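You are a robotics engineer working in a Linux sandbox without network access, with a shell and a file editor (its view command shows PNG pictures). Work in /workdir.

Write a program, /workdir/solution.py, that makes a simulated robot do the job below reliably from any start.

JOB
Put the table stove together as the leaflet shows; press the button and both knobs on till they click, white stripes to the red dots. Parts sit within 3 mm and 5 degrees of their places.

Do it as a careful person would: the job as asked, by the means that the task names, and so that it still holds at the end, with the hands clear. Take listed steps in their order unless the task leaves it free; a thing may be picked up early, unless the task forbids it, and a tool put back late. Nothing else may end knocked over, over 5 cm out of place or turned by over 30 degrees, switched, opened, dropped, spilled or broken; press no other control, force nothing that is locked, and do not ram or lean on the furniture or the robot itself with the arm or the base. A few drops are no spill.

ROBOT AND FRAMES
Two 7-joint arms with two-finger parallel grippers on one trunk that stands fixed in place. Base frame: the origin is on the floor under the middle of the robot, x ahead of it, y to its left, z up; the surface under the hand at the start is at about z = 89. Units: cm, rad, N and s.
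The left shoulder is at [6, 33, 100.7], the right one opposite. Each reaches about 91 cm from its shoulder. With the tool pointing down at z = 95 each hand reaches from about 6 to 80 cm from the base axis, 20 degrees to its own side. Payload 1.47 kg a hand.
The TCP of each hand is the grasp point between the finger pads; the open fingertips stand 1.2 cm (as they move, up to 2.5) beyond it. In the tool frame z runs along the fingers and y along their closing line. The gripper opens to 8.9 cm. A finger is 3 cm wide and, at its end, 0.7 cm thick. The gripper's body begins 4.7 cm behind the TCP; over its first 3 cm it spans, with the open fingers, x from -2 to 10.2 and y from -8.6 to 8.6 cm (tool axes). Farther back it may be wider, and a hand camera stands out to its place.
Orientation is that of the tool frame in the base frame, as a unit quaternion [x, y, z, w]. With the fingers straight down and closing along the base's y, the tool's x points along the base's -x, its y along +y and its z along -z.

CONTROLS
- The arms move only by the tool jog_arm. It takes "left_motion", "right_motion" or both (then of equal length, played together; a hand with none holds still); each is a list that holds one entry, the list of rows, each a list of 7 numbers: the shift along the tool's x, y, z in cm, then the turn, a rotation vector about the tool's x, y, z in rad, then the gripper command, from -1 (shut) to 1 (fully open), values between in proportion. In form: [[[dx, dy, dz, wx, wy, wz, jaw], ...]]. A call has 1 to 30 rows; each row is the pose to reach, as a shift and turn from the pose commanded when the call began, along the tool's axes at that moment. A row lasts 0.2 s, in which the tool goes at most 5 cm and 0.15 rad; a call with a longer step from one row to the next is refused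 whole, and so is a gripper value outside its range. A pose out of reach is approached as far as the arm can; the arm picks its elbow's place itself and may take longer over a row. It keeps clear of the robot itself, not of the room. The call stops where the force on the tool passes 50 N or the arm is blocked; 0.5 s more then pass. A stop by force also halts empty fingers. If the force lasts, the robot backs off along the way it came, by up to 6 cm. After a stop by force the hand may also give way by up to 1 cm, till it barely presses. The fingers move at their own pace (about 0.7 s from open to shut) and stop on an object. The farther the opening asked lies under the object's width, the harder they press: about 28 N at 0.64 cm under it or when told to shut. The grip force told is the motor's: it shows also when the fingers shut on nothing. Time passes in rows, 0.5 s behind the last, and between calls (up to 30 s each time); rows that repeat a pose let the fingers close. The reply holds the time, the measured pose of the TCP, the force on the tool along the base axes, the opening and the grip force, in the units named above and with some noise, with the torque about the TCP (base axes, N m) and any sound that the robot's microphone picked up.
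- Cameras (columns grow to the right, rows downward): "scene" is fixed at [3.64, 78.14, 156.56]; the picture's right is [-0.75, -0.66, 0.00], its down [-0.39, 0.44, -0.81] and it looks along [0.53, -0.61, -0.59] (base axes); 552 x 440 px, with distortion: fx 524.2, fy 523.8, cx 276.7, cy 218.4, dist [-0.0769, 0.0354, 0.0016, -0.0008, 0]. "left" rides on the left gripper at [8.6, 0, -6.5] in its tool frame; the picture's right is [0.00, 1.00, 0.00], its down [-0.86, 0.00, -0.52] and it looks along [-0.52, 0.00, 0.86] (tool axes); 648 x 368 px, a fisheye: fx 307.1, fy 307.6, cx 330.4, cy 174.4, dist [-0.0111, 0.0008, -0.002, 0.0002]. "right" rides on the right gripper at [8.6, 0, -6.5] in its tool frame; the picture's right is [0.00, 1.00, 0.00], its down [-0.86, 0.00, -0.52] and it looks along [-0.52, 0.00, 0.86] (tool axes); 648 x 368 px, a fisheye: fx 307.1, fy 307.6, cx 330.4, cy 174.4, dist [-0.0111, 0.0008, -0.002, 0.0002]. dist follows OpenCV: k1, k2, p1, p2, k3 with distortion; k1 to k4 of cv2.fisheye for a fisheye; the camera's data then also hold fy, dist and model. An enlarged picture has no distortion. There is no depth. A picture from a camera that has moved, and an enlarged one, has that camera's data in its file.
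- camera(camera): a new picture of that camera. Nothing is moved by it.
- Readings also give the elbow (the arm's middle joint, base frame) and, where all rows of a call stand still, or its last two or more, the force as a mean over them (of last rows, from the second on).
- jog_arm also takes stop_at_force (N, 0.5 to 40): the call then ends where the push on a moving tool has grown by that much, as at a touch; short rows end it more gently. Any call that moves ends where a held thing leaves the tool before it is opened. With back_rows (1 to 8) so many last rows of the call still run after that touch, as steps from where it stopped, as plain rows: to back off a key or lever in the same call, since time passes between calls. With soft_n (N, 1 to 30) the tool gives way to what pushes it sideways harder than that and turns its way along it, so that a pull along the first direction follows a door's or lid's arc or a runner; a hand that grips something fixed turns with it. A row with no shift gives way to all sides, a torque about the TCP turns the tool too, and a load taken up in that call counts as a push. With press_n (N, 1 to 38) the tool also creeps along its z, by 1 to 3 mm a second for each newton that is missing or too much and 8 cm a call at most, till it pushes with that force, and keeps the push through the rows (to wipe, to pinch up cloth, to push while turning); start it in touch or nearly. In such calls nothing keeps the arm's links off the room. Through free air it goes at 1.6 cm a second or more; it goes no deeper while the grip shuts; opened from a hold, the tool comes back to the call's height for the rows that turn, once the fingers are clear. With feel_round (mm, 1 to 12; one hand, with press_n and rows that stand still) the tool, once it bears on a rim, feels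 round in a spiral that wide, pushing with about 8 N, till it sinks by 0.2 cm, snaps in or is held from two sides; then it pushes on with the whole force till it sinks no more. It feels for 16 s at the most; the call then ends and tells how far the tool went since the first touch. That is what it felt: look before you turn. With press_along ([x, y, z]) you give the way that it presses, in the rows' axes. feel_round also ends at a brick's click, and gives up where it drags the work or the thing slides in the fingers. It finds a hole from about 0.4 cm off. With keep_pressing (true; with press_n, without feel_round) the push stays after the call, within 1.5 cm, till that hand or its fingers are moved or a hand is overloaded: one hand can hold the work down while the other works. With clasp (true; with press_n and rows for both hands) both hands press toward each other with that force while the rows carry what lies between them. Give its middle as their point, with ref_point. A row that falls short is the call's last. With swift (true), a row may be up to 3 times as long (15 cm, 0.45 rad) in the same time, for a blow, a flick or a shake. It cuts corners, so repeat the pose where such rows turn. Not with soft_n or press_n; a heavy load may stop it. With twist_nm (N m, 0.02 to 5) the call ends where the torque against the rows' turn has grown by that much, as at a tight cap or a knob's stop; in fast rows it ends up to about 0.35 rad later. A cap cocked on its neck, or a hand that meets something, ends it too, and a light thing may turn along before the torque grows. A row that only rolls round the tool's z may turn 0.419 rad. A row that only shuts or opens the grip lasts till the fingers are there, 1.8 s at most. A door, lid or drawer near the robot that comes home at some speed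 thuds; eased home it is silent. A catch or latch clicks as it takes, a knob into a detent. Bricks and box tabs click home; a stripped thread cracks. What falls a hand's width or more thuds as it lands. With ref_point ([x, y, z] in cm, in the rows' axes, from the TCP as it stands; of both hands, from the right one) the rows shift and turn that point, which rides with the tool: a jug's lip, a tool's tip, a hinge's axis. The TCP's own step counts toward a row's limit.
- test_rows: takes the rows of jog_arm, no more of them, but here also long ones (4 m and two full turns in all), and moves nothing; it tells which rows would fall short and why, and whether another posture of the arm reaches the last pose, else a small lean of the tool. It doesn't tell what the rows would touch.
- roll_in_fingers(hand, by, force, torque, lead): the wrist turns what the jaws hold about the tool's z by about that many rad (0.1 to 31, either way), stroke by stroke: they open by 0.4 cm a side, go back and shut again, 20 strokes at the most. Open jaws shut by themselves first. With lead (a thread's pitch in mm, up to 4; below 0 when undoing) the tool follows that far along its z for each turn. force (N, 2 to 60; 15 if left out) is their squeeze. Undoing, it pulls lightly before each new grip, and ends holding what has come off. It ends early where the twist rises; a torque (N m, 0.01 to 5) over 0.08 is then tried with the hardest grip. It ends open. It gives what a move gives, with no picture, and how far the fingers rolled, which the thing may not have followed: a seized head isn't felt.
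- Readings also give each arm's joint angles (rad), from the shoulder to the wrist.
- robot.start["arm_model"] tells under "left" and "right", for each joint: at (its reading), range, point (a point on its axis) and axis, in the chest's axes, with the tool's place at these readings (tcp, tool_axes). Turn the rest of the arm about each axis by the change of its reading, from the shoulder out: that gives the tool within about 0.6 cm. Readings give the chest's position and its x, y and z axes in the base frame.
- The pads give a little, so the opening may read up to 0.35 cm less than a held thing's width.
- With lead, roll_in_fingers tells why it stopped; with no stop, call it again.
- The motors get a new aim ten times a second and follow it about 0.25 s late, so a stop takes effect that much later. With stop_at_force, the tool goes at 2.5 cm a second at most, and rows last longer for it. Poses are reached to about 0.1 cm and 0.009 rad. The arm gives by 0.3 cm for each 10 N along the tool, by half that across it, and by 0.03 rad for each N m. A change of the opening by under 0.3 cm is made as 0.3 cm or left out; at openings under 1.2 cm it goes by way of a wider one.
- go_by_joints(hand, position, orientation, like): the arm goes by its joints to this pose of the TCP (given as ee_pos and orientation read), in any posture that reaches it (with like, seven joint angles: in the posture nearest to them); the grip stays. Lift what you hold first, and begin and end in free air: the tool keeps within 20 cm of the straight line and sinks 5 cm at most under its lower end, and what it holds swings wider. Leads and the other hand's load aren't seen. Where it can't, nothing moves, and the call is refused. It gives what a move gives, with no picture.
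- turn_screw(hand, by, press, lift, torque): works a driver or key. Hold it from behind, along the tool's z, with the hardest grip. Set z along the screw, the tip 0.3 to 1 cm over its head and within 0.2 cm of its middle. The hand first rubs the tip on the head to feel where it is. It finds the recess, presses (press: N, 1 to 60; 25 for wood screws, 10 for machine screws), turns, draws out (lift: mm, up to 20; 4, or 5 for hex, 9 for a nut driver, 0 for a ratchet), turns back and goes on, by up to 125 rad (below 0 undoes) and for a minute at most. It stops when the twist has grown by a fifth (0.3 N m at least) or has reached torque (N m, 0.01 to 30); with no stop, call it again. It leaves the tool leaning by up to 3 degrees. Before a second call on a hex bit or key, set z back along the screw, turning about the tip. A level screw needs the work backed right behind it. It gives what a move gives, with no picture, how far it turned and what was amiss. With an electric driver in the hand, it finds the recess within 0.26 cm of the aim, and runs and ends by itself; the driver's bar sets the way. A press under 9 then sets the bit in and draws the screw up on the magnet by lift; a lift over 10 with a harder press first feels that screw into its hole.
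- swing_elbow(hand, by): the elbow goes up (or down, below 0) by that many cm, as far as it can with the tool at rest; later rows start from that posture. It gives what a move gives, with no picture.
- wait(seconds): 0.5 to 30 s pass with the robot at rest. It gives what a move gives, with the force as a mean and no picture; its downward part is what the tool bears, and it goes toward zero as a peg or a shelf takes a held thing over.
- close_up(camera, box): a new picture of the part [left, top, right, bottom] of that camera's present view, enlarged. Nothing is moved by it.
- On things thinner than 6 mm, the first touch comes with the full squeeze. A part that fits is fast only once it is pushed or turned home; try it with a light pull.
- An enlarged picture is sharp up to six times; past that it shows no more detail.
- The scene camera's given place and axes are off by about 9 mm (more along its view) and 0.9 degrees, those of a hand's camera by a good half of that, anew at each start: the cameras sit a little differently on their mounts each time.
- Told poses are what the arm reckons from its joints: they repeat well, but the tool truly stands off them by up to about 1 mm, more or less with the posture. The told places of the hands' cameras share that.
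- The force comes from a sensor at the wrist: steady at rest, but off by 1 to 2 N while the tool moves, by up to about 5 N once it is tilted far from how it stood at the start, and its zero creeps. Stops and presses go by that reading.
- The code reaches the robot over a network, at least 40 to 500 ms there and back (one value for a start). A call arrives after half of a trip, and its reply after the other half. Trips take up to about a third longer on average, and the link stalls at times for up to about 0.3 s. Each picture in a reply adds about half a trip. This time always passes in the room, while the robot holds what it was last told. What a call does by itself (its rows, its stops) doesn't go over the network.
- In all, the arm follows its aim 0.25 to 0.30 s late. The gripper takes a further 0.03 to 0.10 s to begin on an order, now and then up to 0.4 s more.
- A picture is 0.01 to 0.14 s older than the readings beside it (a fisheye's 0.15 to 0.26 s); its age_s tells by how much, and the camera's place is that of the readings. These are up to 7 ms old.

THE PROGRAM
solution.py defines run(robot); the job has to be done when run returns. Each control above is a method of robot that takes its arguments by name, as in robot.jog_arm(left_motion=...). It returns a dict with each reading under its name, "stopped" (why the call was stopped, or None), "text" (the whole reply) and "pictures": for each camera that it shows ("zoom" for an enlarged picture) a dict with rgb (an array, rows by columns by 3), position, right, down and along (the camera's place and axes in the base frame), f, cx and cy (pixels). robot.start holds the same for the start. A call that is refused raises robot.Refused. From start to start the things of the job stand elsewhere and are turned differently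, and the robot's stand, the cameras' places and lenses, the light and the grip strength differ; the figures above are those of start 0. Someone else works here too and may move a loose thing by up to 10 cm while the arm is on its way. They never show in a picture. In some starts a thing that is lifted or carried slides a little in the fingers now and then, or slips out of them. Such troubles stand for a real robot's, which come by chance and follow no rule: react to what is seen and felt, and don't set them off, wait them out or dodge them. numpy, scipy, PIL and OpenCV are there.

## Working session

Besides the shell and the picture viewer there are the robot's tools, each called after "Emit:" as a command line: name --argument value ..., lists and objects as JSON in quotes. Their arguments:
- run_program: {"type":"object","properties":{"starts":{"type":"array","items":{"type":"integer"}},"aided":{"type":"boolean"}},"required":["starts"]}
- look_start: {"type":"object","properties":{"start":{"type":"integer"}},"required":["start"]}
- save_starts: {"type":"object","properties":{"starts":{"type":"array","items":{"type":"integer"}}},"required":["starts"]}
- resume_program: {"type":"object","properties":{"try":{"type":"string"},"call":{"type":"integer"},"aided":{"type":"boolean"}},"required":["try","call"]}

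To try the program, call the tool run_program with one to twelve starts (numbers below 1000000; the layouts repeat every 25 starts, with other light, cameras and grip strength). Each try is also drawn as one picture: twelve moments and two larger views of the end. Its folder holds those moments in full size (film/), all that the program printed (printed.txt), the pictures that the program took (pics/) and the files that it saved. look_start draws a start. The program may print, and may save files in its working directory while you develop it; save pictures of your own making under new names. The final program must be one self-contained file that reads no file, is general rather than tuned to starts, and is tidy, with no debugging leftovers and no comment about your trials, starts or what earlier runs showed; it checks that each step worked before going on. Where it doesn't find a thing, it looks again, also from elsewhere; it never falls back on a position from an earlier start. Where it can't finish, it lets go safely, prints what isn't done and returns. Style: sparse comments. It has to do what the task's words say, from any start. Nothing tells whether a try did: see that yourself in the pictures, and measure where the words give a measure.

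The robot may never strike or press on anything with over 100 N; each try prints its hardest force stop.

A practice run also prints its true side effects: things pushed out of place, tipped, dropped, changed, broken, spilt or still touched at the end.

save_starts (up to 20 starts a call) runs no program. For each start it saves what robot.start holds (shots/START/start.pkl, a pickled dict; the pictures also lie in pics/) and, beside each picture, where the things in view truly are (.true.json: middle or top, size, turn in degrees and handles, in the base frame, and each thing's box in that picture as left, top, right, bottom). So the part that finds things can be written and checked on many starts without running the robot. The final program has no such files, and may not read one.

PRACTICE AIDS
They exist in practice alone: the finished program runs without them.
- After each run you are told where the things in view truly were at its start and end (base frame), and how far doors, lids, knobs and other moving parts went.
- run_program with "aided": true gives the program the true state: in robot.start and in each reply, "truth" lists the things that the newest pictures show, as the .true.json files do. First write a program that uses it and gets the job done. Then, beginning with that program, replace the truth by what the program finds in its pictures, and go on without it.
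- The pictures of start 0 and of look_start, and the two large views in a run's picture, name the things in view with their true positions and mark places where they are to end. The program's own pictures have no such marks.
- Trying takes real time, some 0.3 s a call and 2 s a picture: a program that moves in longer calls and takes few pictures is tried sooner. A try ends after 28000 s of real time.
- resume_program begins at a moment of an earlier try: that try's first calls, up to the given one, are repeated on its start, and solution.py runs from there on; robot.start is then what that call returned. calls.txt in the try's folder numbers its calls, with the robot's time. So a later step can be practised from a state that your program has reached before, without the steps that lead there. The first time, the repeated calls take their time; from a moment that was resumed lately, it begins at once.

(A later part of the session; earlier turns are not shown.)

View /workdir/tmp/m.png

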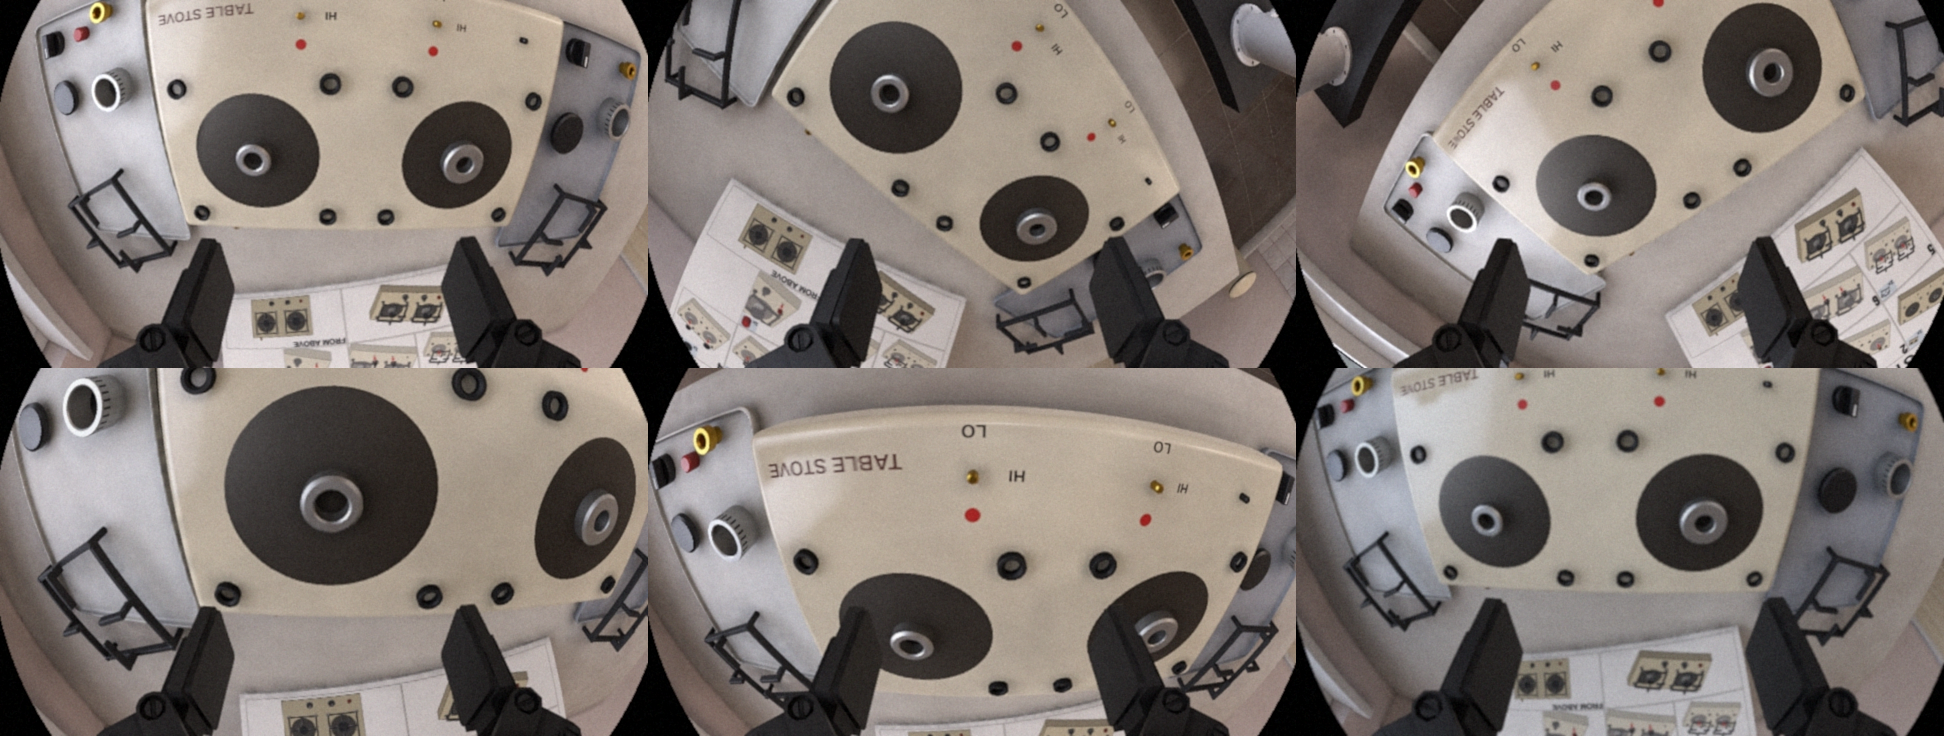

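View /workdir/tmp/m2.png

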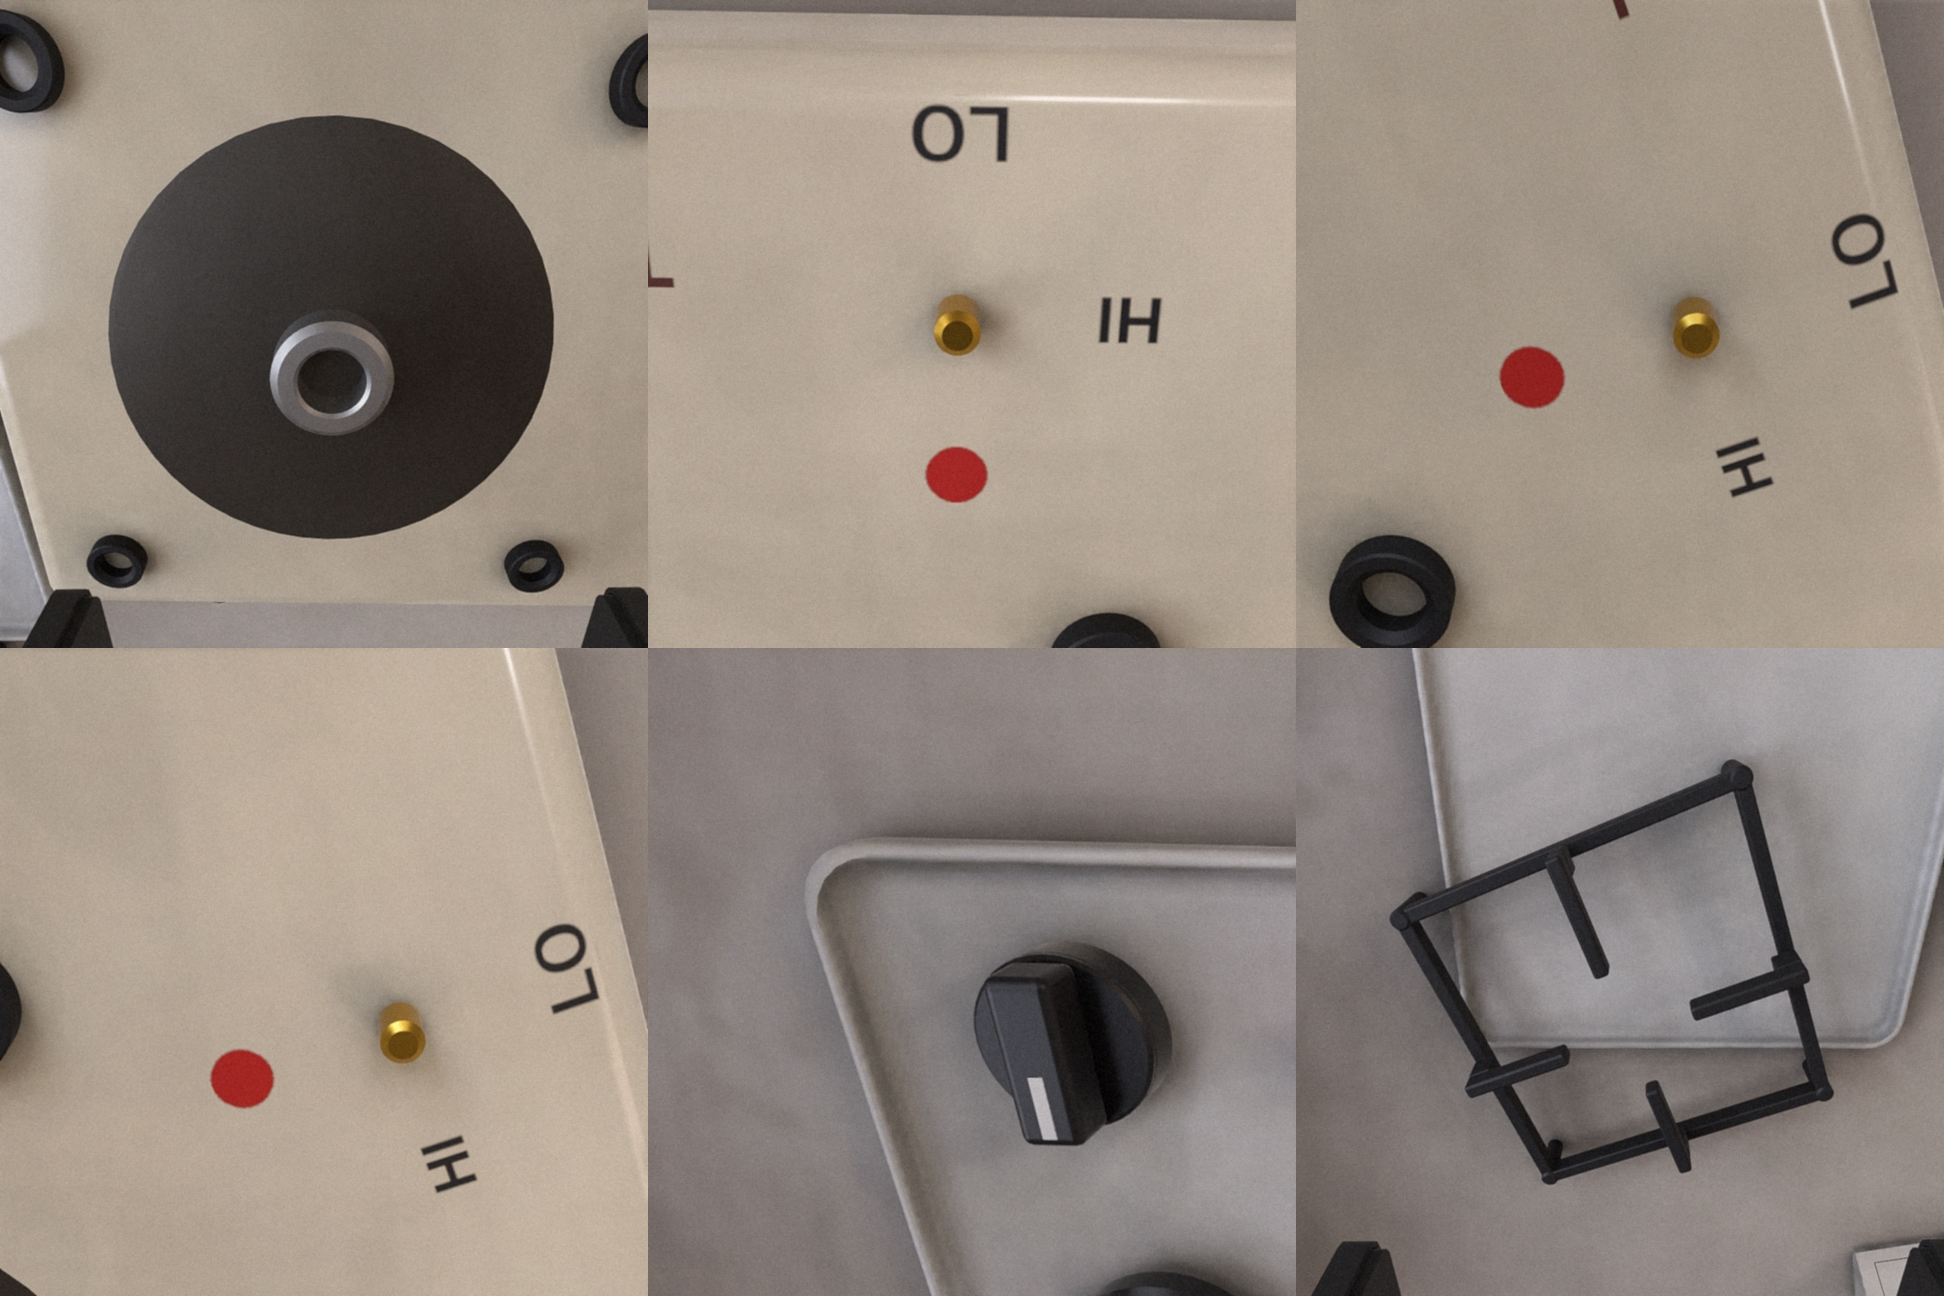

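```bash
cd /workdir; python3 - <<'E'
import pickle,json,numpy as np
from scipy.spatial.transform import Rotation as Rot
np.set_printoptions(precision=3,suppress=True,linewidth=160)
for s in range(12):
    d=pickle.load(open(f'shots/{s}/start.pkl','rb'))
    out=[]
    for h in ['left','right']:
        p=d['pictures'][h]; R=Rot.from_quat(d[h+'_orientation']).as_matrix()
        out.append((R.T@(p['position']-np.array(d[h+'_ee_pos'])), R.T@p['along'], p['f'],p['cx'],p['cy'],p['rgb'].shape[:2]))
    T={}
    for c in ['scene','left','right']:
        for t in json.load(open(f'shots/{s}/pics/000_{c}.true.json'))['things']:
            T[(t['name'],tuple(t['centre']))]=t
    print(s,*out[1],d['left_ee_pos'],d['right_ee_pos'],d['chest position'])
    print('    ',[(t['name'].split()[-1],t['centre'][:2],t['yaw'],t['foot_top_z'][0]) for k,t in sorted(T.items()) if t['name'] in('table stove','stove grate','stove knob')])
E
```

```text
0 [ 8.67 -0.03 -6.31] [-0.519 -0.     0.855] 307.1 330.4 174.4 (368, 648) [31.05, 23.84, 126.07] [38.35, -7.97, 119.64] [-0.01, 0.01, 100.72]
     [('grate', [69.9, -26.5], -159.0, 89.0), ('grate', [72.0, 43.6], 166.0, 89.0), ('knob', [42.0, -29.5], -90.0, 89.4), ('knob', [44.4, 35.5], -90.0, 89.4), ('stove', [54.3, 8.6], -91.0, 89.0)]
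1 [ 8.62 -0.02 -6.34] [-0.518  0.001  0.855] 307.1 330.4 174.4 (368, 648) [31.28, 23.53, 119.81] [37.91, -9.82, 121.78] [-0.01, 0.0, 100.7]
     [('grate', [75.8, 45.1], -23.0, 89.0), ('grate', [82.0, -26.3], 74.0, 89.0), ('knob', [51.2, 38.3], -95.0, 89.4), ('knob', [51.5, -31.9], -84.0, 89.4), ('stove', [63.9, 9.1], -86.0, 89.0)]
2 [ 8.6  -0.04 -6.32] [-0.516  0.001  0.856] 307.1 330.4 174.4 (368, 648) [27.88, 27.53, 123.61] [45.88, -6.01, 120.94] [0.01, -0.01, 100.69]
     [('grate', [68.3, 40.1], -96.0, 89.0), ('grate', [69.5, -24.6], 136.0, 89.0), ('knob', [40.4, 38.6], -92.0, 89.4), ('knob', [43.5, -29.9], -88.0, 89.4), ('stove', [58.0, 9.5], -94.0, 89.0)]
3 [ 8.68  0.   -6.34] [-0.515 -0.     0.857] 307.1 330.4 174.4 (368, 648) [37.31, 11.81, 118.65] [37.17, -12.34, 116.57] [0.0, -0.01, 100.71]
     [('grate', [70.2, -40.4], -85.0, 89.4), ('grate', [71.7, 26.3], 74.0, 89.0), ('knob', [47.2, 22.1], -87.0, 89.4), ('knob', [49.3, -47.9], -85.0, 89.4), ('stove', [60.7, -6.5], -90.0, 89.0)]
4 [ 8.63  0.05 -6.34] [-0.517  0.     0.856] 307.1 330.4 174.4 (368, 648) [31.21, 23.68, 119.68] [38.88, -4.79, 120.75] [0.0, 0.0, 100.72]
     [('grate', [78.6, 43.0], -21.0, 89.4), ('grate', [82.5, -25.7], -45.0, 89.0), ('knob', [52.8, -29.8], -91.0, 89.4), ('knob', [54.4, 38.2], -91.0, 89.4), ('stove', [61.7, 9.6], -95.0, 89.0)]
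5 [ 8.66   0.037 -6.34 ] [-0.516 -0.001  0.856] 307.1 330.4 174.4 (368, 648) [31.92, 22.69, 118.03] [45.75, -7.02, 116.28] [0.02, -0.01, 100.7]
     [('grate', [70.4, -30.9], 30.0, 89.0), ('grate', [76.3, 36.1], -106.0, 89.0), ('knob', [46.7, 30.7], -90.0, 89.4), ('knob', [48.6, -36.7], -85.0, 89.4), ('stove', [59.6, 4.3], -86.0, 89.0)]
6 [ 8.63  0.05 -6.36] [-0.516 -0.001  0.857] 307.1 330.4 174.4 (368, 648) [32.08, 22.5, 116.52] [37.42, -11.58, 120.4] [-0.03, 0.01, 100.69]
     [('grate', [71.6, -32.1], -136.0, 89.0), ('grate', [77.6, 38.8], 55.0, 89.0), ('knob', [48.0, 32.4], -87.0, 89.4), ('knob', [50.4, -36.1], -87.0, 89.4), ('stove', [57.2, 3.4], -94.0, 89.0)]
7 [ 8.6   0.01 -6.36] [-0.517 -0.001  0.856] 307.1 330.4 174.4 (368, 648) [33.84, 19.74, 122.57] [38.09, -9.09, 122.17] [-0.0, 0.0, 100.7]
     [('grate', [76.9, 35.7], -26.0, 89.0), ('grate', [77.5, -37.8], -160.0, 89.0), ('knob', [51.9, 28.0], -94.0, 89.4), ('knob', [53.0, -41.4], -87.0, 89.4), ('stove', [65.6, -1.8], -94.0, 89.0)]
8 [ 8.587 -0.05  -6.317] [-0.515 -0.001  0.857] 307.1 330.4 174.4 (368, 648) [34.24, 19.01, 122.53] [38.2, -8.55, 119.47] [-0.0, -0.0, 100.71]
     [('grate', [74.5, 36.6], -134.0, 89.0), ('grate', [77.9, -32.6], -58.0, 89.0), ('knob', [51.7, 32.8], -91.0, 89.4), ('knob', [52.0, -34.5], -90.0, 89.4), ('stove', [65.5, 4.0], -90.0, 89.0)]
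9 [ 8.65  0.   -6.31] [-0.518  0.     0.856] 307.1 330.4 174.4 (368, 648) [29.0, 26.34, 120.94] [31.72, -4.51, 126.48] [0.01, -0.01, 100.72]
     [('grate', [68.5, -19.0], -90.0, 89.4), ('grate', [70.7, 45.1], -17.0, 89.0), ('knob', [46.2, 43.4], -94.0, 89.4), ('knob', [47.0, -24.5], -90.0, 89.4), ('stove', [62.4, 14.9], -91.0, 89.0)]
10 [ 8.657  0.017 -6.347] [-0.516  0.002  0.857] 307.1 330.4 174.4 (368, 648) [30.51, 24.58, 122.62] [31.89, -2.77, 118.17] [-0.01, 0.0, 100.69]
     [('grate', [78.7, -27.9], -45.0, 89.0), ('grate', [81.3, 43.1], 53.0, 89.0), ('knob', [50.5, 37.3], -92.0, 89.4), ('knob', [51.6, -34.2], -85.0, 89.4), ('stove', [67.2, 8.1], -93.0, 89.0)]
11 [ 8.583 -0.01  -6.323] [-0.517  0.001  0.856] 307.1 330.4 174.4 (368, 648) [30.45, 24.66, 126.14] [38.8, -5.2, 121.02] [0.02, 0.01, 100.7]
     [('grate', [69.4, 45.9], 45.0, 89.0), ('grate', [73.9, -27.0], -107.0, 89.0), ('knob', [45.0, 38.6], -94.0, 89.4), ('knob', [45.5, -29.5], -91.0, 89.4), ('stove', [62.3, 9.1], -97.0, 89.0)]
```

```bash
cd /workdir; cat > tmp/explib.py <<'E'
import numpy as np, cv2, pickle, math
from scipy.spatial.transform import Rotation as Rot
DOWN = np.diag([-1.0, 1.0, -1.0])
def frame(yaw, pitch=0.0):
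    return Rot.from_euler('z', yaw).as_matrix() @ DOWN @ Rot.from_euler('y', pitch).as_matrix()
class B:
    def __init__(s, robot):
        s.robot = robot; s.r = robot.start; s.jaw = {'left':1.0,'right':1.0}; s.log=[]
        s.cmd={h:s.pose(h) for h in s.jaw}; s.ang={h:np.zeros(2) for h in s.jaw}
    def pose(s, h):
        return np.array(s.r[h+'_ee_pos'],float), Rot.from_quat(s.r[h+'_orientation']).as_matrix()
    def move(s, h, p, yaw=None, pitch=None, jaw=None, step=4.0, hold=0, **kw):
        p0,R0 = s.cmd[h]; a0=s.ang[h]; p=np.array(p,float)
        a=np.array([a0[0] if yaw is None else yaw, a0[1] if pitch is None else pitch])
        if jaw is not None: s.jaw[h]=jaw
        n = max(1,int(math.ceil(max(np.linalg.norm(p-p0)/step, np.linalg.norm(a-a0)/0.13))))
        if n>22:
            s.move(h,(p0+p)/2,*((a0+a)/2),step=step)
            return s.move(h,p,*a,step=step,hold=hold,**kw)
        rows=[[*(R0.T@(p-p0)*k/n),*Rot.from_matrix(R0.T@frame(*(a0+(a-a0)*k/n))).as_rotvec(),s.jaw[h]] for k in range(1,n+1)]
        rows+= [rows[-1]]*hold
        rows=[[float(x) for x in r] for r in rows]
        s.r = s.robot.jog_arm(**{h+'_motion':[rows]},**kw)
        p1,R1=s.pose(h); R=frame(*a)
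        s.cmd[h]=(p,R); s.ang[h]=a
        if s.r['stopped'] or np.linalg.norm(p1-p)>0.5:
            s.cmd[h]=(p1,R1); print('   TEXT',s.r['stopped'],[l for l in s.r['text'].split('\n') if not l.startswith(('left_','right_','chest','t:'))])
        print(h[0],s.r['t'],p1,np.round(a,2),'e',np.round(p1-p,2),np.round(Rot.from_matrix(R1@R.T).as_rotvec(),3),'F',s.r[h+'_contact_force'],'w',s.r[h+'_gripper_width'],s.r[h+'_grasp_force'],'el',s.r[h+'_elbow'],np.round(s.r[h+'_joint angles'],2))
        return s.r
    def shot(s,h,name):
        r=s.robot.camera(camera=h); p=dict(r['pictures'][h]); s.keep(h,name,p,r); return p
    def zoom(s,h,box,name):
        r=s.robot.close_up(camera=h,box=[int(b) for b in box]); p=dict(r['pictures']['zoom']); s.keep(h,name,p,r); return p
    def keep(s,h,name,p,r):
        p['name']=name; p['hand']=h
        if h!='scene': p['pose']=s.pose(h); p['width']=s.r[h+'_gripper_width']
        p['poses']={k:s.pose(k) for k in s.jaw}
        p['truth']=r.get('truth')
        s.log.append(p)
    def save(s):
        pickle.dump(s.log,open('log.pkl','wb'))
    def zoom_at(s,h,X,half,name):
        p,R=s.pose(h)
        q=R.T@(np.array(X,float)-p)-np.array([8.63,0,-6.33])
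        c=np.array([q[1],-0.855*q[0]-0.518*q[2],-0.518*q[0]+0.855*q[2]])
        r=math.hypot(c[0],c[1]); th=math.atan2(r,c[2])
        u=330+307*th*c[0]/max(r,1e-6); v=174+307*th*c[1]/max(r,1e-6)
        k=max(54,307*half/np.linalg.norm(c))
        return s.zoom(h,[max(0,u-k),max(0,v-k),min(648,u+k),min(368,v+k)],name)
    def scene_zoom(s,X,half,name):
        c=s.robot.start['pictures']['scene']; d=np.array(X)-c['position']; z=d@c['along']
        u=c['cx']+c['f']*(d@c['right'])/z; v=c['cy']+c['f']*(d@c['down'])/z; k=c['f']*half/z
        return s.zoom('scene',[max(0,u-k),max(0,v-k),min(552,u+k),min(440,v+k)],name)
    def view(s,h,X,yaw,dist,name,pitch=0,ang=0.35,half=None,full=True):
        R=frame(yaw,pitch)
        dirn=R@np.array([-math.sin(ang),0,math.cos(ang)])
        cam=np.array(X)-dist*dirn
        s.move(h,cam-R@np.array([8.63,0,-6.33]),yaw,pitch,hold=2)
        if full: s.shot(h,name)
        if half: s.zoom_at(h,X,half,name+'z')
E
cat tmp/explib.py > solution.py; cat >> solution.py <<'E'
def run(robot):
    b=B(robot)
    h='left'
    b.move(h,[45,40,115],1.5)
    b.move(h,[55,60,100],1.5)
    for jaw in [1,0.5,0.2,0,-0.3,-0.6,-0.8,-1]:
        b.move(h,[55,60,92.5],jaw=jaw,hold=3)
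        b.move(h,[55,60,89.5],step=0.15,stop_at_force=3)
        b.r=robot.wait(seconds=0.5); print('   touch',jaw,b.r['left_ee_pos'],b.r['left_contact_force'],b.r['left_gripper_width'])
        b.move(h,[55,60,93])
        b.shot(h,'finger%.1f'%jaw)
    b.move(h,[55,60,105],jaw=1)
    for k,(X,half) in enumerate([([44.4,46.5,90.5],2),([44.4,35.5,90.6],3),([51.9,45.7,90.9],3.7),([55.1,36.6,90.1],3.7)]):
        b.view(h,X,1.6,17,'La%d'%k,half=half,full=False)
        b.view(h,X,2.8,17,'Lb%d'%k,half=half,full=False,ang=0.1)
        b.view(h,X,1.0,19,'Lc%d'%k,half=half,full=False,pitch=-0.3,ang=0.85)
    b.view(h,[72,43.6,92],1.6,24,'Lg0',half=11,ang=0.6)
    b.view(h,[72,43.6,92],2.9,24,'Lg1',half=11,pitch=0.4,ang=0.6)
    b.view(h,[72,43.6,92],0.9,24,'Lg2',half=11,pitch=-0.3,ang=0.8)
    for k,yaw in enumerate([0.3,1.2,2.2,3.1]):
        b.view(h,[53,13,95],yaw,26,'lst%d'%k,ang=0.5)
    b.view(h,[57,17.6,95],1.2,16,'lboss',half=7,ang=0.6)
    b.view(h,[45,23,95],1.2,14,'lpeg',half=3,ang=0.85)
    b.view(h,[45,13,95],2.2,14,'lshaft',half=3,ang=0.85)
    b.move(h,[50,30,112],1.5)
    b.scene_zoom([50,30,118],14,'grip0')
    b.move(h,[50,30,112],2.4)
    b.scene_zoom([50,30,118],14,'grip1')
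    b.move(h,[50,30,112],0.85,jaw=-0.5)
    b.scene_zoom([50,30,118],14,'grip2')
    b.move(h,[35,45,115],1.5)
    h='right'
    b.move(h,[45,-15,115],-1.5)
    for k,(X,half) in enumerate([([40.3,-19.3,90.5],2),([42,-23.7,90.1],2),([49.5,-19.2,90.9],3.5),([49.5,-28.8,90.1],3.5)]):
        b.view(h,X,-1.6,17,'Ra%d'%k,half=half,full=False)
        b.view(h,X,-0.7,19,'Rc%d'%k,half=half,full=False,pitch=-0.3,ang=0.85)
    for k,yaw in enumerate([-0.3,-1.2,-2.2,-3.1]):
        b.view(h,[53,4,95],yaw,26,'rst%d'%k,ang=0.5)
    b.view(h,[57,-0.5,95],-1.2,16,'rboss',half=7,ang=0.6)
    b.move(h,[45,20,105],-2.3,0.0)
    b.move(h,[52,25,105],-2.3,0.3)
    b.move(h,[45,-25,110],-3.1,0)
    b.move(h,[70,-28,105],-3.1,0)
    b.move(h,[79,-28,105],-3.1,0.4)
    b.move(h,[45,-45,105],-3.1,0)
    b.move(h,[45,-45,105],-1.5,0)
    b.move(h,[40,-25,115],-1.5,0)
    b.save()
E
```

```text
(no output)
```

Emit:
run_program --starts '[0]'

```text
start 0: the program crashed; ended at 101 s after 71 calls; force stops 0; side effects: none; picture: runs/004_start0/film.png
truly, at the start (base frame, cm): table stove middle [54.3, 8.6, 92.6], turned -91.0 degrees; brass mixing tube middle [44.4, 46.5, 90.5], turned -90.0 degrees; large burner crown middle [51.9, 45.7, 90.9], turned -90.0 degrees; large burner lid middle [55.1, 36.6, 90.1], turned 111.0 degrees; stove grate middle [72.0, 43.6, 91.8], turned 166.0 degrees; brass mixing tube middle [40.3, -19.3, 90.5], turned -174.0 degrees; small burner crown middle [49.5, -19.2, 90.9], turned -90.0 degrees; small burner lid middle [49.5, -28.8, 90.1], turned -90.0 degrees; stove grate middle [69.9, -26.5, 91.8], turned -159.0 degrees; stove knob middle [44.4, 35.5, 90.6], turned -90.0 degrees; stove knob middle [42.0, -29.5, 90.6],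 turned -90.0 degrees; igniter button middle [42.0, -23.7, 90.1], turned -90.0 degrees; white stove parts tray middle [55.5, -24.0, 89.5], turned -90.0 degrees
truly, at the end (base frame, cm): table stove middle [54.1, 7.6, 92.6], turned -89.0 degrees; brass mixing tube middle [44.4, 46.5, 90.5], turned -90.0 degrees; large burner crown middle [51.9, 45.7, 90.9], turned -90.0 degrees; large burner lid middle [55.1, 36.6, 90.1], turned 111.0 degrees; stove grate middle [72.0, 43.6, 91.8], turned 166.0 degrees; brass mixing tube middle [40.3, -19.3, 90.5], turned -174.0 degrees; small burner crown middle [49.5, -19.2, 90.9], turned -90.0 degrees; small burner lid middle [49.5, -28.8, 90.1], turned -90.0 degrees; stove grate middle [69.9, -26.5, 91.8], turned -159.0 degrees; stove knob middle [49.3, 36.3, 90.6], turned -91.0 degrees; stove knob middle [42.0, -29.5, 90.6], turned -90.0 degrees; igniter button middle [42.0, -23.7, 90.1], turned -90.0 degrees; grey stove parts tray middle [57.9, 40.9, 89.5], turned -90.0 degrees; table stove leaflet middle [90.9, 9.3, 102.3], turned -78.0 degrees; white stove parts tray middle [55.5, -24.0, 89.5], turned -90.0 degrees
.88 -0.53] [ 0.013  0.016 -0.024] F [0.3, -0.2, -0.4] w 8.88 0.0 el [12.11, 34.08, 129.8] [ 0.43  0.04 -0.74  1.91  0.01  1.22 -1.88]
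l 83.8 [ 45.34  47.98 101.53] [2.8 0. ] e [-0.03 -0.04  0.04] [ 0.002 -0.    -0.   ] F [0.1, -0.3, 0.0] w 8.88 0.1 el [4.39, 36.77, 130.19] [ 0.32 -0.24 -0.62  2.1  -0.15  1.24 -0.58]
l 88.0 [48.03 39.56 95.17] [ 1.  -0.3] e [ 0.03 -0.06  0.01] [0.003 0.004 0.   ] F [0.4, 0.0, -0.3] w 8.88 0.0 el [4.0, 37.91, 129.99] [ 0.58 -0.3  -0.6   2.39 -0.54  0.91 -1.83]
l 90.4 [55.04 39.35 99.76] [1.6 0. ] e [ 0.02 -0.05  0.02] [-0.001  0.004 -0.004] F [0.3, 0.3, -0.2] w 8.88 0.2 el [13.41, 32.49, 129.5] [ 0.55  0.09 -0.7   1.87  0.06  1.21 -1.72]
l 93.6 [ 48.58  38.92 100.7 ] [2.8 0. ] e [ 0.01 -0.    0.01] [ 0.002  0.002 -0.004] F [0.1, -0.1, -0.2] w 8.88 0.1 el [6.3, 36.62, 130.21] [ 0.57 -0.2  -0.65  2.09 -0.13  1.21 -0.38]
   TEXT None ["left joints allow a turn about the tool's z of: [1.396, -4.712]"]
l 97.8 [51.38 31.1  94.62] [ 1.  -0.3] e [0.18 0.58 0.26] [-0.005 -0.004  0.021] F [4.4, 9.8, 2.7] w 8.88 0.1 el [8.4, 34.6, 130.29] [ 0.72 -0.13 -0.55  2.26 -0.44  0.91 -1.7 ]
   TEXT None ['left hand out of reach, approached as far as the arm can: row 7 (row 7: the arm is stretched; short by 0.9 cm and 0.017 rad)', "left joints allow a turn about the tool's z of: [1.396, -4.887]"]
l 100.2 [ 71.43  37.34 104.64] [1.6 0. ] e [-0.71 -1.34 -0.84] [ 0.018  0.007 -0.043] F [0.1, -0.2, -0.5] w 8.88 0.1 el [32.19, 33.6, 114.9] [ 0.08  0.92 -0.55  0.48  0.42  1.8  -1.76]
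Traceback (most recent call last):
  File "solution.py", line 78, in run
    b.view(h,[72,43.6,92],2.9,24,'Lg1',half=11,pitch=0.4,ang=0.6)
    ~~~~~~^^^^^^^^^^^^^^^^^^^^^^^^^^^^^^^^^^^^^^^^^^^^^^^^^^^^^^^
  File "solution.py", line 58, in view
    s.move(h,cam-R@np.array([8.63,0,-6.33]),yaw,pitch,hold=2)
    ~~~~~~^^^^^^^^^^^^^^^^^^^^^^^^^^^^^^^^^^^^^^^^^^^^^^^^^^^
  File "solution.py", line 23, in move
    s.r = s.robot.jog_arm(**{h+'_motion':[rows]},**kw)
          ~~~~~~~~~~~~~~~^^^^^^^^^^^^^^^^^^^^^^^^^^^^^
Refused: row 1 steps farther than a row can; nothing moved
```

```bash
cd /workdir; cat runs/004_start0/printed.txt | cut -c1-260 | sed 's/  */ /g' | awk 'NR<4 || /touch/ || NR>38'
```

```text
l 3.0 [ 45.09 40.06 114.98] [1.5 0. ] e [ 0.09 0.06 -0.02] [-0.001 0.001 0.001] F [0.6, -0.2, -0.1] w 8.88 0.0 el [3.79, 38.2, 129.9] [ 0.6 -0.3 -0.62 1.76 -0.18 1.63 -1.65]
l 5.9 [ 55.03 59.91 100.09] [1.5 0. ] e [ 0.03 -0.09 0.09] [-0.002 -0.004 -0.001] F [0.1, -0.2, 0.2] w 8.88 0.1 el [21.39, 33.51, 126.1] [ 0.24 0.42 -0.92 1.57 0.35 1.32 -2.37]
l 8.3 [55.06 60. 92.47] [1.5 0. ] e [ 0.06 0. -0.03] [-0.001 -0.001 -0.001] F [0.1, -0.1, -0.3] w 8.88 0.0 el [22.92, 33.41, 125.2] [ 0.22 0.48 -0.86 1.72 0.4 1.13 -2.41]
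 touch 1 [54.99, 60.02, 90.23] [-0.2, 0.0, 0.0] 8.88
 touch 0.5 [55.08, 59.99, 90.96] [-0.5, -0.1, 0.5] 6.68
 touch 0.2 [54.97, 60.0, 91.23] [0.0, -0.3, 0.6] 5.28
 touch 0 [55.02, 59.98, 91.37] [0.1, -0.1, 0.3] 4.48
 touch -0.3 [54.99, 60.0, 91.5] [0.0, -0.3, 0.6] 3.08
 touch -0.6 [55.01, 60.02, 91.5] [0.2, -0.3, 0.1] 1.8
 touch -0.8 [55.04, 59.98, 91.48] [0.0, -0.5, 0.2] 0.8
 TEXT stopped in row 9 (left hand): the force on the tool changed by as much as was asked; the commanded pose now lies on the row's line, as far along as the tool got ["left joints allow a turn about the tool's z of: [0.698, -5.76]", "stopped in row 9 (left 
l 55.7 [54.93 59.99 91.44] [1.5 0. ] e [-0.07 -0.01 1.94] [ 0.003 -0. -0.001] F [0.1, 0.4, 0.4] w 0.0 22.8 el [22.6, 33.89, 125.4] [ 0.18 0.46 -0.8 1.74 0.36 1.09 -2.39]
 touch -1 [54.94, 59.99, 91.44] [0.2, 0.2, 0.0] 0.0
l 57.6 [55. 60.03 93.02] [1.5 0. ] e [0. 0.03 0.02] [ 0.004 -0.002 0.001] F [0.4, -0.2, -0.2] w 0.0 22.8 el [22.21, 34.02, 125.59] [ 0.18 0.44 -0.81 1.72 0.35 1.13 -2.37]
l 59.2 [ 54.96 60.06 104.99] [1.5 0. ] e [-0.04 0.06 -0.01] [ 0.001 -0.004 0.004] F [0.0, 0.0, 0.1] w 8.88 0.0 el [20.41, 34.99, 126.71] [ 0.13 0.37 -0.81 1.44 0.27 1.44 -2.31]
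l 61.0 [ 44.37 49.25 100.16] [1.6 0. ] e [ 0.05 -0.05 0.02] [ 0. -0.006 0.005] F [0.4, -0.1, 0.1] w 8.88 0.1 el [3.39, 38.09, 129.9] [ 0.42 -0.28 -0.74 2.15 -0.2 1.2 -1.77]
l 64.2 [ 37.94 48.77 101.05] [2.8 0. ] e [ 0.07 -0.05 -0.04] [-0.003 -0.004 0.004] F [0.4, -0.1, -0.2] w 8.88 0.0 el [-2.9, 36.52, 128.9] [ 0.12 -0.47 -0.48 2.31 -0.22 1.26 -0.59]
l 68.4 [40.65 40.32 94.78] [ 1. -0.3] e [ 0.15 -0.1 0.02] [-0.002 -0.006 0.009] F [0.6, 0.0, -0.4] w 8.88 0.0 el [-4.0, 40.71, 127.7] [ 0.46 -0.58 -0.5 2.62 -0.64 0.98 -1.78]
l 70.8 [ 44.5 38.27 100.22] [1.6 0. ] e [ 0.18 -0.03 -0.02] [ 0.001 -0.001 0.005] F [0.1, 0.0, -0.1] w 8.88 0.0 el [2.12, 38.21, 129.71] [ 0.49 -0.35 -0.55 2.24 -0.19 1.21 -1.5 ]
l 74.0 [ 37.99 37.75 101.25] [2.8 0. ] e [ 0.12 -0.07 0.06] [-0.001 -0.006 0.004] F [0.2, -0.1, 0.1] w 8.88 0.1 el [-4.7, 37.0, 128.2] [ 0.22 -0.56 -0.3 2.4 -0.16 1.28 -0.32]
 TEXT None ["left joints allow a turn about the tool's z of: [1.92, -5.934]"]
l 78.2 [41.08 29.95 95.42] [ 1. -0.3] e [0.58 0.53 0.56] [-0.015 -0.022 0.028] F [6.9, 15.7, 9.3] w 8.8 0.1 el [-1.1, 40.01, 128.82] [ 0.6 -0.5 -0.33 2.56 -0.52 1.02 -1.54]
 TEXT None ["left joints allow a turn about the tool's z of: [1.047, -4.887]"]
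l 80.6 [ 51.94 47.62 100.01] [1.6 0. ] e [ 0.12 -0.88 -0.53] [ 0.013 0.016 -0.024] F [0.3, -0.2, -0.4] w 8.88 0.0 el [12.11, 34.08, 129.8] [ 0.43 0.04 -0.74 1.91 0.01 1.22 -1.88]
l 83.8 [ 45.34 47.98 101.53] [2.8 0. ] e [-0.03 -0.04 0.04] [ 0.002 -0. -0. ] F [0.1, -0.3, 0.0] w 8.88 0.1 el [4.39, 36.77, 130.19] [ 0.32 -0.24 -0.62 2.1 -0.15 1.24 -0.58]
l 88.0 [48.03 39.56 95.17] [ 1. -0.3] e [ 0.03 -0.06 0.01] [0.003 0.004 0. ] F [0.4, 0.0, -0.3] w 8.88 0.0 el [4.0, 37.91, 129.99] [ 0.58 -0.3 -0.6 2.39 -0.54 0.91 -1.83]
l 90.4 [55.04 39.35 99.76] [1.6 0. ] e [ 0.02 -0.05 0.02] [-0.001 0.004 -0.004] F [0.3, 0.3, -0.2] w 8.88 0.2 el [13.41, 32.49, 129.5] [ 0.55 0.09 -0.7 1.87 0.06 1.21 -1.72]
l 93.6 [ 48.58 38.92 100.7 ] [2.8 0. ] e [ 0.01 -0. 0.01] [ 0.002 0.002 -0.004] F [0.1, -0.1, -0.2] w 8.88 0.1 el [6.3, 36.62, 130.21] [ 0.57 -0.2 -0.65 2.09 -0.13 1.21 -0.38]
 TEXT None ["left joints allow a turn about the tool's z of: [1.396, -4.712]"]
l 97.8 [51.38 31.1 94.62] [ 1. -0.3] e [0.18 0.58 0.26] [-0.005 -0.004 0.021] F [4.4, 9.8, 2.7] w 8.88 0.1 el [8.4, 34.6, 130.29] [ 0.72 -0.13 -0.55 2.26 -0.44 0.91 -1.7 ]
 TEXT None ['left hand out of reach, approached as far as the arm can: row 7 (row 7: the arm is stretched; short by 0.9 cm and 0.017 rad)', "left joints allow a turn about the tool's z of: [1.396, -4.887]"]
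l 100.2 [ 71.43 37.34 104.64] [1.6 0. ] e [-0.71 -1.34 -0.84] [ 0.018 0.007 -0.043] F [0.1, -0.2, -0.5] w 8.88 0.1 el [32.19, 33.6, 114.9] [ 0.08 0.92 -0.55 0.48 0.42 1.8 -1.76]
Traceback (most recent call last):
 File "solution.py", line 78, in run
 b.view(h,[72,43.6,92],2.9,24,'Lg1',half=11,pitch=0.4,ang=0.6)
 ~~~~~~^^^^^^^^^^^^^^^^^^^^^^^^^^^^^^^^^^^^^^^^^^^^^^^^^^^^^^^
 File "solution.py", line 58, in view
 s.move(h,cam-R@np.array([8.63,0,-6.33]),yaw,pitch,hold=2)
 ~~~~~~^^^^^^^^^^^^^^^^^^^^^^^^^^^^^^^^^^^^^^^^^^^^^^^^^^^
 File "solution.py", line 23, in move
 s.r = s.robot.jog_arm(**{h+'_motion':[rows]},**kw)
 ~~~~~~~~~~~~~~~^^^^^^^^^^^^^^^^^^^^^^^^^^^^^
Refused: row 1 steps farther than a row can; nothing moved
```

```bash
cd /workdir
python3 - <<'E'
s=open('/workdir/tmp/explib.py').read()
s=s.replace("s.cmd[h]=(p1,R1); print(","""x=R1[:,1]; yy=math.atan2(-x[0],x[1]); yy+=2*math.pi*round((a[0]-yy)/2/math.pi); s.ang[h]=np.array([yy,Rot.from_matrix(frame(yy).T@R1).as_rotvec()[1]])
            s.cmd[h]=(p1,R1); print(""")
open('/workdir/tmp/explib.py','w').write(s)
E
cat tmp/explib.py > solution.py; cat >> solution.py <<'E'
def run(robot):
    b=B(robot)
    try: go(b)
    finally: b.save()
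def go(b):
    h='left'
    b.move(h,[45,40,115],1.5)
    for k,yaw in enumerate([0.3,1.2,2.2,3.1]):
        b.view(h,[53,13,95],yaw,26,'lst%d'%k,ang=0.5)
    b.view(h,[57,17.6,95],1.2,16,'lboss',half=7,ang=0.6)
    b.view(h,[45,23,95],1.2,16,'lpeg',half=3,ang=0.85)
    b.view(h,[45,13,95],2.2,16,'lshaft',half=3,ang=0.85)
    b.move(h,[50,30,112],1.5)
    b.scene_zoom([50,30,118],14,'grip0')
    b.move(h,[50,30,112],2.4)
    b.scene_zoom([50,30,118],14,'grip1')
    b.move(h,[50,30,112],0.85,jaw=-0.5)
    b.scene_zoom([50,30,118],14,'grip2')
    b.move(h,[50,40,112],1.5,jaw=1)
    for k,(X,half) in enumerate([([44.4,46.5,90.5],2),([44.4,35.5,90.6],3),([51.9,45.7,90.9],3.7),([55.1,36.6,90.1],3.7)]):
        b.view(h,X,2.8,17,'Lb%d'%k,half=half,full=False,ang=0.1)
        b.view(h,X,1.6,17,'La%d'%k,half=half,full=False)
        b.view(h,X,1.3,26,'Lc%d'%k,half=half,full=False,pitch=-0.25,ang=0.8)
    b.view(h,[72,43.6,92],1.3,24,'Lg0',half=11,ang=0.8)
    b.view(h,[72,43.6,92],2.9,24,'Lg1',half=11,pitch=0.4,ang=0.6)
    b.view(h,[72,43.6,92],0.9,28,'Lg2',half=11,pitch=-0.2,ang=0.8)
    b.move(h,[35,45,115],1.5,0)
    h='right'
    b.move(h,[45,-15,115],-1.5)
    for k,(X,half) in enumerate([([40.3,-19.3,90.5],2),([42,-23.7,90.1],2),([49.5,-19.2,90.9],3.5),([49.5,-28.8,90.1],3.5)]):
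        b.view(h,X,-1.6,17,'Ra%d'%k,half=half,full=False)
        b.view(h,X,-0.7,26,'Rc%d'%k,half=half,full=False,pitch=-0.25,ang=0.8)
    for k,yaw in enumerate([-0.3,-1.2,-2.2,-3.1]):
        b.view(h,[53,4,95],yaw,26,'rst%d'%k,ang=0.5)
    b.view(h,[57,-0.5,95],-1.2,16,'rboss',half=7,ang=0.6)
    b.move(h,[45,20,105],-2.3,0.0)
    b.move(h,[52,25,105],-2.3,0.3)
    b.move(h,[45,-25,110],-3.1,0)
    b.move(h,[70,-28,105],-3.1,0)
    b.move(h,[79,-28,105],-3.1,0.4)
    b.move(h,[45,-45,105],-3.1,0)
    b.move(h,[45,-45,105],-1.5,0)
    b.move(h,[40,-25,115],-1.5,0)
E
```

```text
(no output)
```

Emit:
run_program --starts '[0]'

```text
start 0: the program ran to its end; ended at 140 s after 95 calls; force stops 0; side effects: none; picture: runs/005_start0/film.png
truly, at the start (base frame, cm): table stove middle [54.3, 8.6, 92.6], turned -91.0 degrees; brass mixing tube middle [44.4, 46.5, 90.5], turned -90.0 degrees; large burner crown middle [51.9, 45.7, 90.9], turned -90.0 degrees; large burner lid middle [55.1, 36.6, 90.1], turned 111.0 degrees; stove grate middle [72.0, 43.6, 91.8], turned 166.0 degrees; brass mixing tube middle [40.3, -19.3, 90.5], turned -174.0 degrees; small burner crown middle [49.5, -19.2, 90.9], turned -90.0 degrees; small burner lid middle [49.5, -28.8, 90.1], turned -90.0 degrees; stove grate middle [69.9, -26.5, 91.8], turned -159.0 degrees; stove knob middle [44.4, 35.5, 90.6], turned -90.0 degrees; stove knob middle [42.0, -29.5, 90.6], turned -90.0 degrees; igniter button middle [42.0, -23.7, 90.1], turned -90.0 degrees; white stove parts tray middle [55.5, -24.0, 89.5], turned -90.0 degrees
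truly, at the end (base frame, cm): table stove middle [54.3, 8.6, 92.6], turned -91.0 degrees; brass mixing tube middle [44.4, 46.5, 90.5], turned -90.0 degrees; large burner crown middle [51.9, 45.7, 90.9], turned -90.0 degrees; large burner lid middle [55.1, 36.6, 90.1], turned 111.0 degrees; stove grate middle [72.0, 43.6, 91.8], turned 166.0 degrees; brass mixing tube middle [40.3, -19.3, 90.5], turned -174.0 degrees; small burner crown middle [49.5, -19.2, 90.9], turned -90.0 degrees; small burner lid middle [49.5, -28.8, 90.1], turned -90.0 degrees; stove grate middle [69.9, -26.5, 91.8], turned -159.0 degrees; stove knob middle [44.4, 35.5, 90.6], turned -90.0 degrees; stove knob middle [42.0, -29.5, 90.6], turned -90.0 degrees; igniter button middle [42.0, -23.7, 90.1], turned -90.0 degrees; white stove parts tray middle [55.5, -24.0, 89.5], turned -90.0 degrees; grey stove parts tray middle [57.9, 40.9, 89.5], turned -90.0 degrees
-0.01  1.79 -1.21]
   TEXT None ['right hand out of reach, approached as far as the arm can: row 4 (row 4: the arm is stretched; short by 0.3 cm and 0.07 rad)', "right joints allow a turn about the tool's z of: [3.84, -2.269]"]
r 113.8 [ 53.14   7.32 111.42] [-2.2  0. ] e [-2.12  0.22 -0.07] [ 0.    -0.005  0.564] F [-0.2, 0.3, -0.5] w 8.88 0.0 el [24.5, -17.1, 117.78] [ 0.72  0.78 -0.03  0.46  0.02  1.89 -0.8 ]
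   TEXT None ['right hand out of reach, approached as far as the arm can: row 4 (row 4: the arm is stretched; short by 0.5 cm and 0.122 rad)', "right joints allow a turn about the tool's z of: [3.491, -2.618]"]
r 115.6 [ 53.91   6.35 111.35] [-3.1  0. ] e [-2.92  2.19 -0.14] [-0.002 -0.002  1.099] F [-0.3, 0.2, 0.1] w 8.88 0.0 el [25.79, -16.72, 115.79] [ 0.7   0.86 -0.06  0.32  0.04  1.96 -0.46]
r 118.3 [ 5.6780e+01 -8.0000e-02  1.0183e+02] [-1.2  0. ] e [-0.07  0.04 -0.05] [-0.002  0.001 -0.004] F [-0.2, 0.1, -0.3] w 8.88 0.0 el [21.21, -23.61, 124.5] [ 0.54  0.47  0.05  1.27 -0.02  1.41 -1.35]
r 121.0 [ 44.92  19.92 105.07] [-2.3  0. ] e [-0.08 -0.08  0.07] [ 0.003 -0.003 -0.007] F [-0.2, 0.1, 0.3] w 8.88 0.0 el [21.89, -11.4, 113.7] [ 0.94  0.94 -0.02  0.38  0.02  1.82  0.1 ]
r 122.4 [ 51.96  24.99 105.02] [-2.3  0.3] e [-0.04 -0.01  0.02] [ 0.004  0.007 -0.001] F [0.4, 0.4, -0.3] w 8.88 0.1 el [22.39, -12.01, 113.9] [ 0.92  0.93 -0.04  0.5   0.03  1.41  0.06]
r 125.7 [ 44.88 -24.94 109.9 ] [-3.1  0. ] e [-0.12  0.06 -0.1 ] [0.006 0.004 0.002] F [-0.1, 0.2, -0.7] w 8.88 0.1 el [3.99, -36.3, 130.21] [ 0.58 -0.28 -0.32  1.94 -0.08  1.48  0.24]
r 128.5 [ 69.83 -27.94 104.93] [-3.1  0. ] e [-0.17  0.06 -0.07] [0.004 0.004 0.004] F [0.0, 0.4, -0.3] w 8.88 0.1 el [28.69, -28.8, 119.5] [ 0.28  0.73 -0.44  0.81  0.29  1.66 -0.08]
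r 130.8 [ 78.9  -27.91 104.74] [-3.1  0.4] e [-0.1   0.09 -0.26] [ 0.     0.008 -0.003] F [0.0, 0.4, 0.0] w 8.88 0.1 el [27.59, -28.02, 120.6] [ 0.33  0.68 -0.44  1.04  0.32  1.08 -0.1 ]
r 134.2 [ 44.93 -44.82 104.96] [-3.1  0. ] e [-0.07  0.18 -0.04] [0. 0. 0.] F [-0.1, 0.6, -0.2] w 8.88 0.0 el [2.9, -37.4, 130.0] [ 0.38 -0.3  -0.59  2.06 -0.17  1.34 -0.18]
r 138.3 [ 44.82 -44.96 104.89] [-1.5  0. ] e [-0.18  0.04 -0.11] [ 0.001  0.004 -0.004] F [-0.5, 0.2, -0.2] w 8.88 0.0 el [2.52, -40.3, 129.3] [ 0.64 -0.37 -0.8   2.05 -0.26  1.37 -1.7 ]
r 140.1 [ 39.9  -24.88 115.  ] [-1.5  0. ] e [-0.1   0.12  0.  ] [-0.     0.003 -0.006] F [-0.4, 0.2, -0.4] w 8.88 0.1 el [1.6, -39.72, 129.39] [ 0.75 -0.43 -0.37  1.9  -0.15  1.65 -1.24]
```

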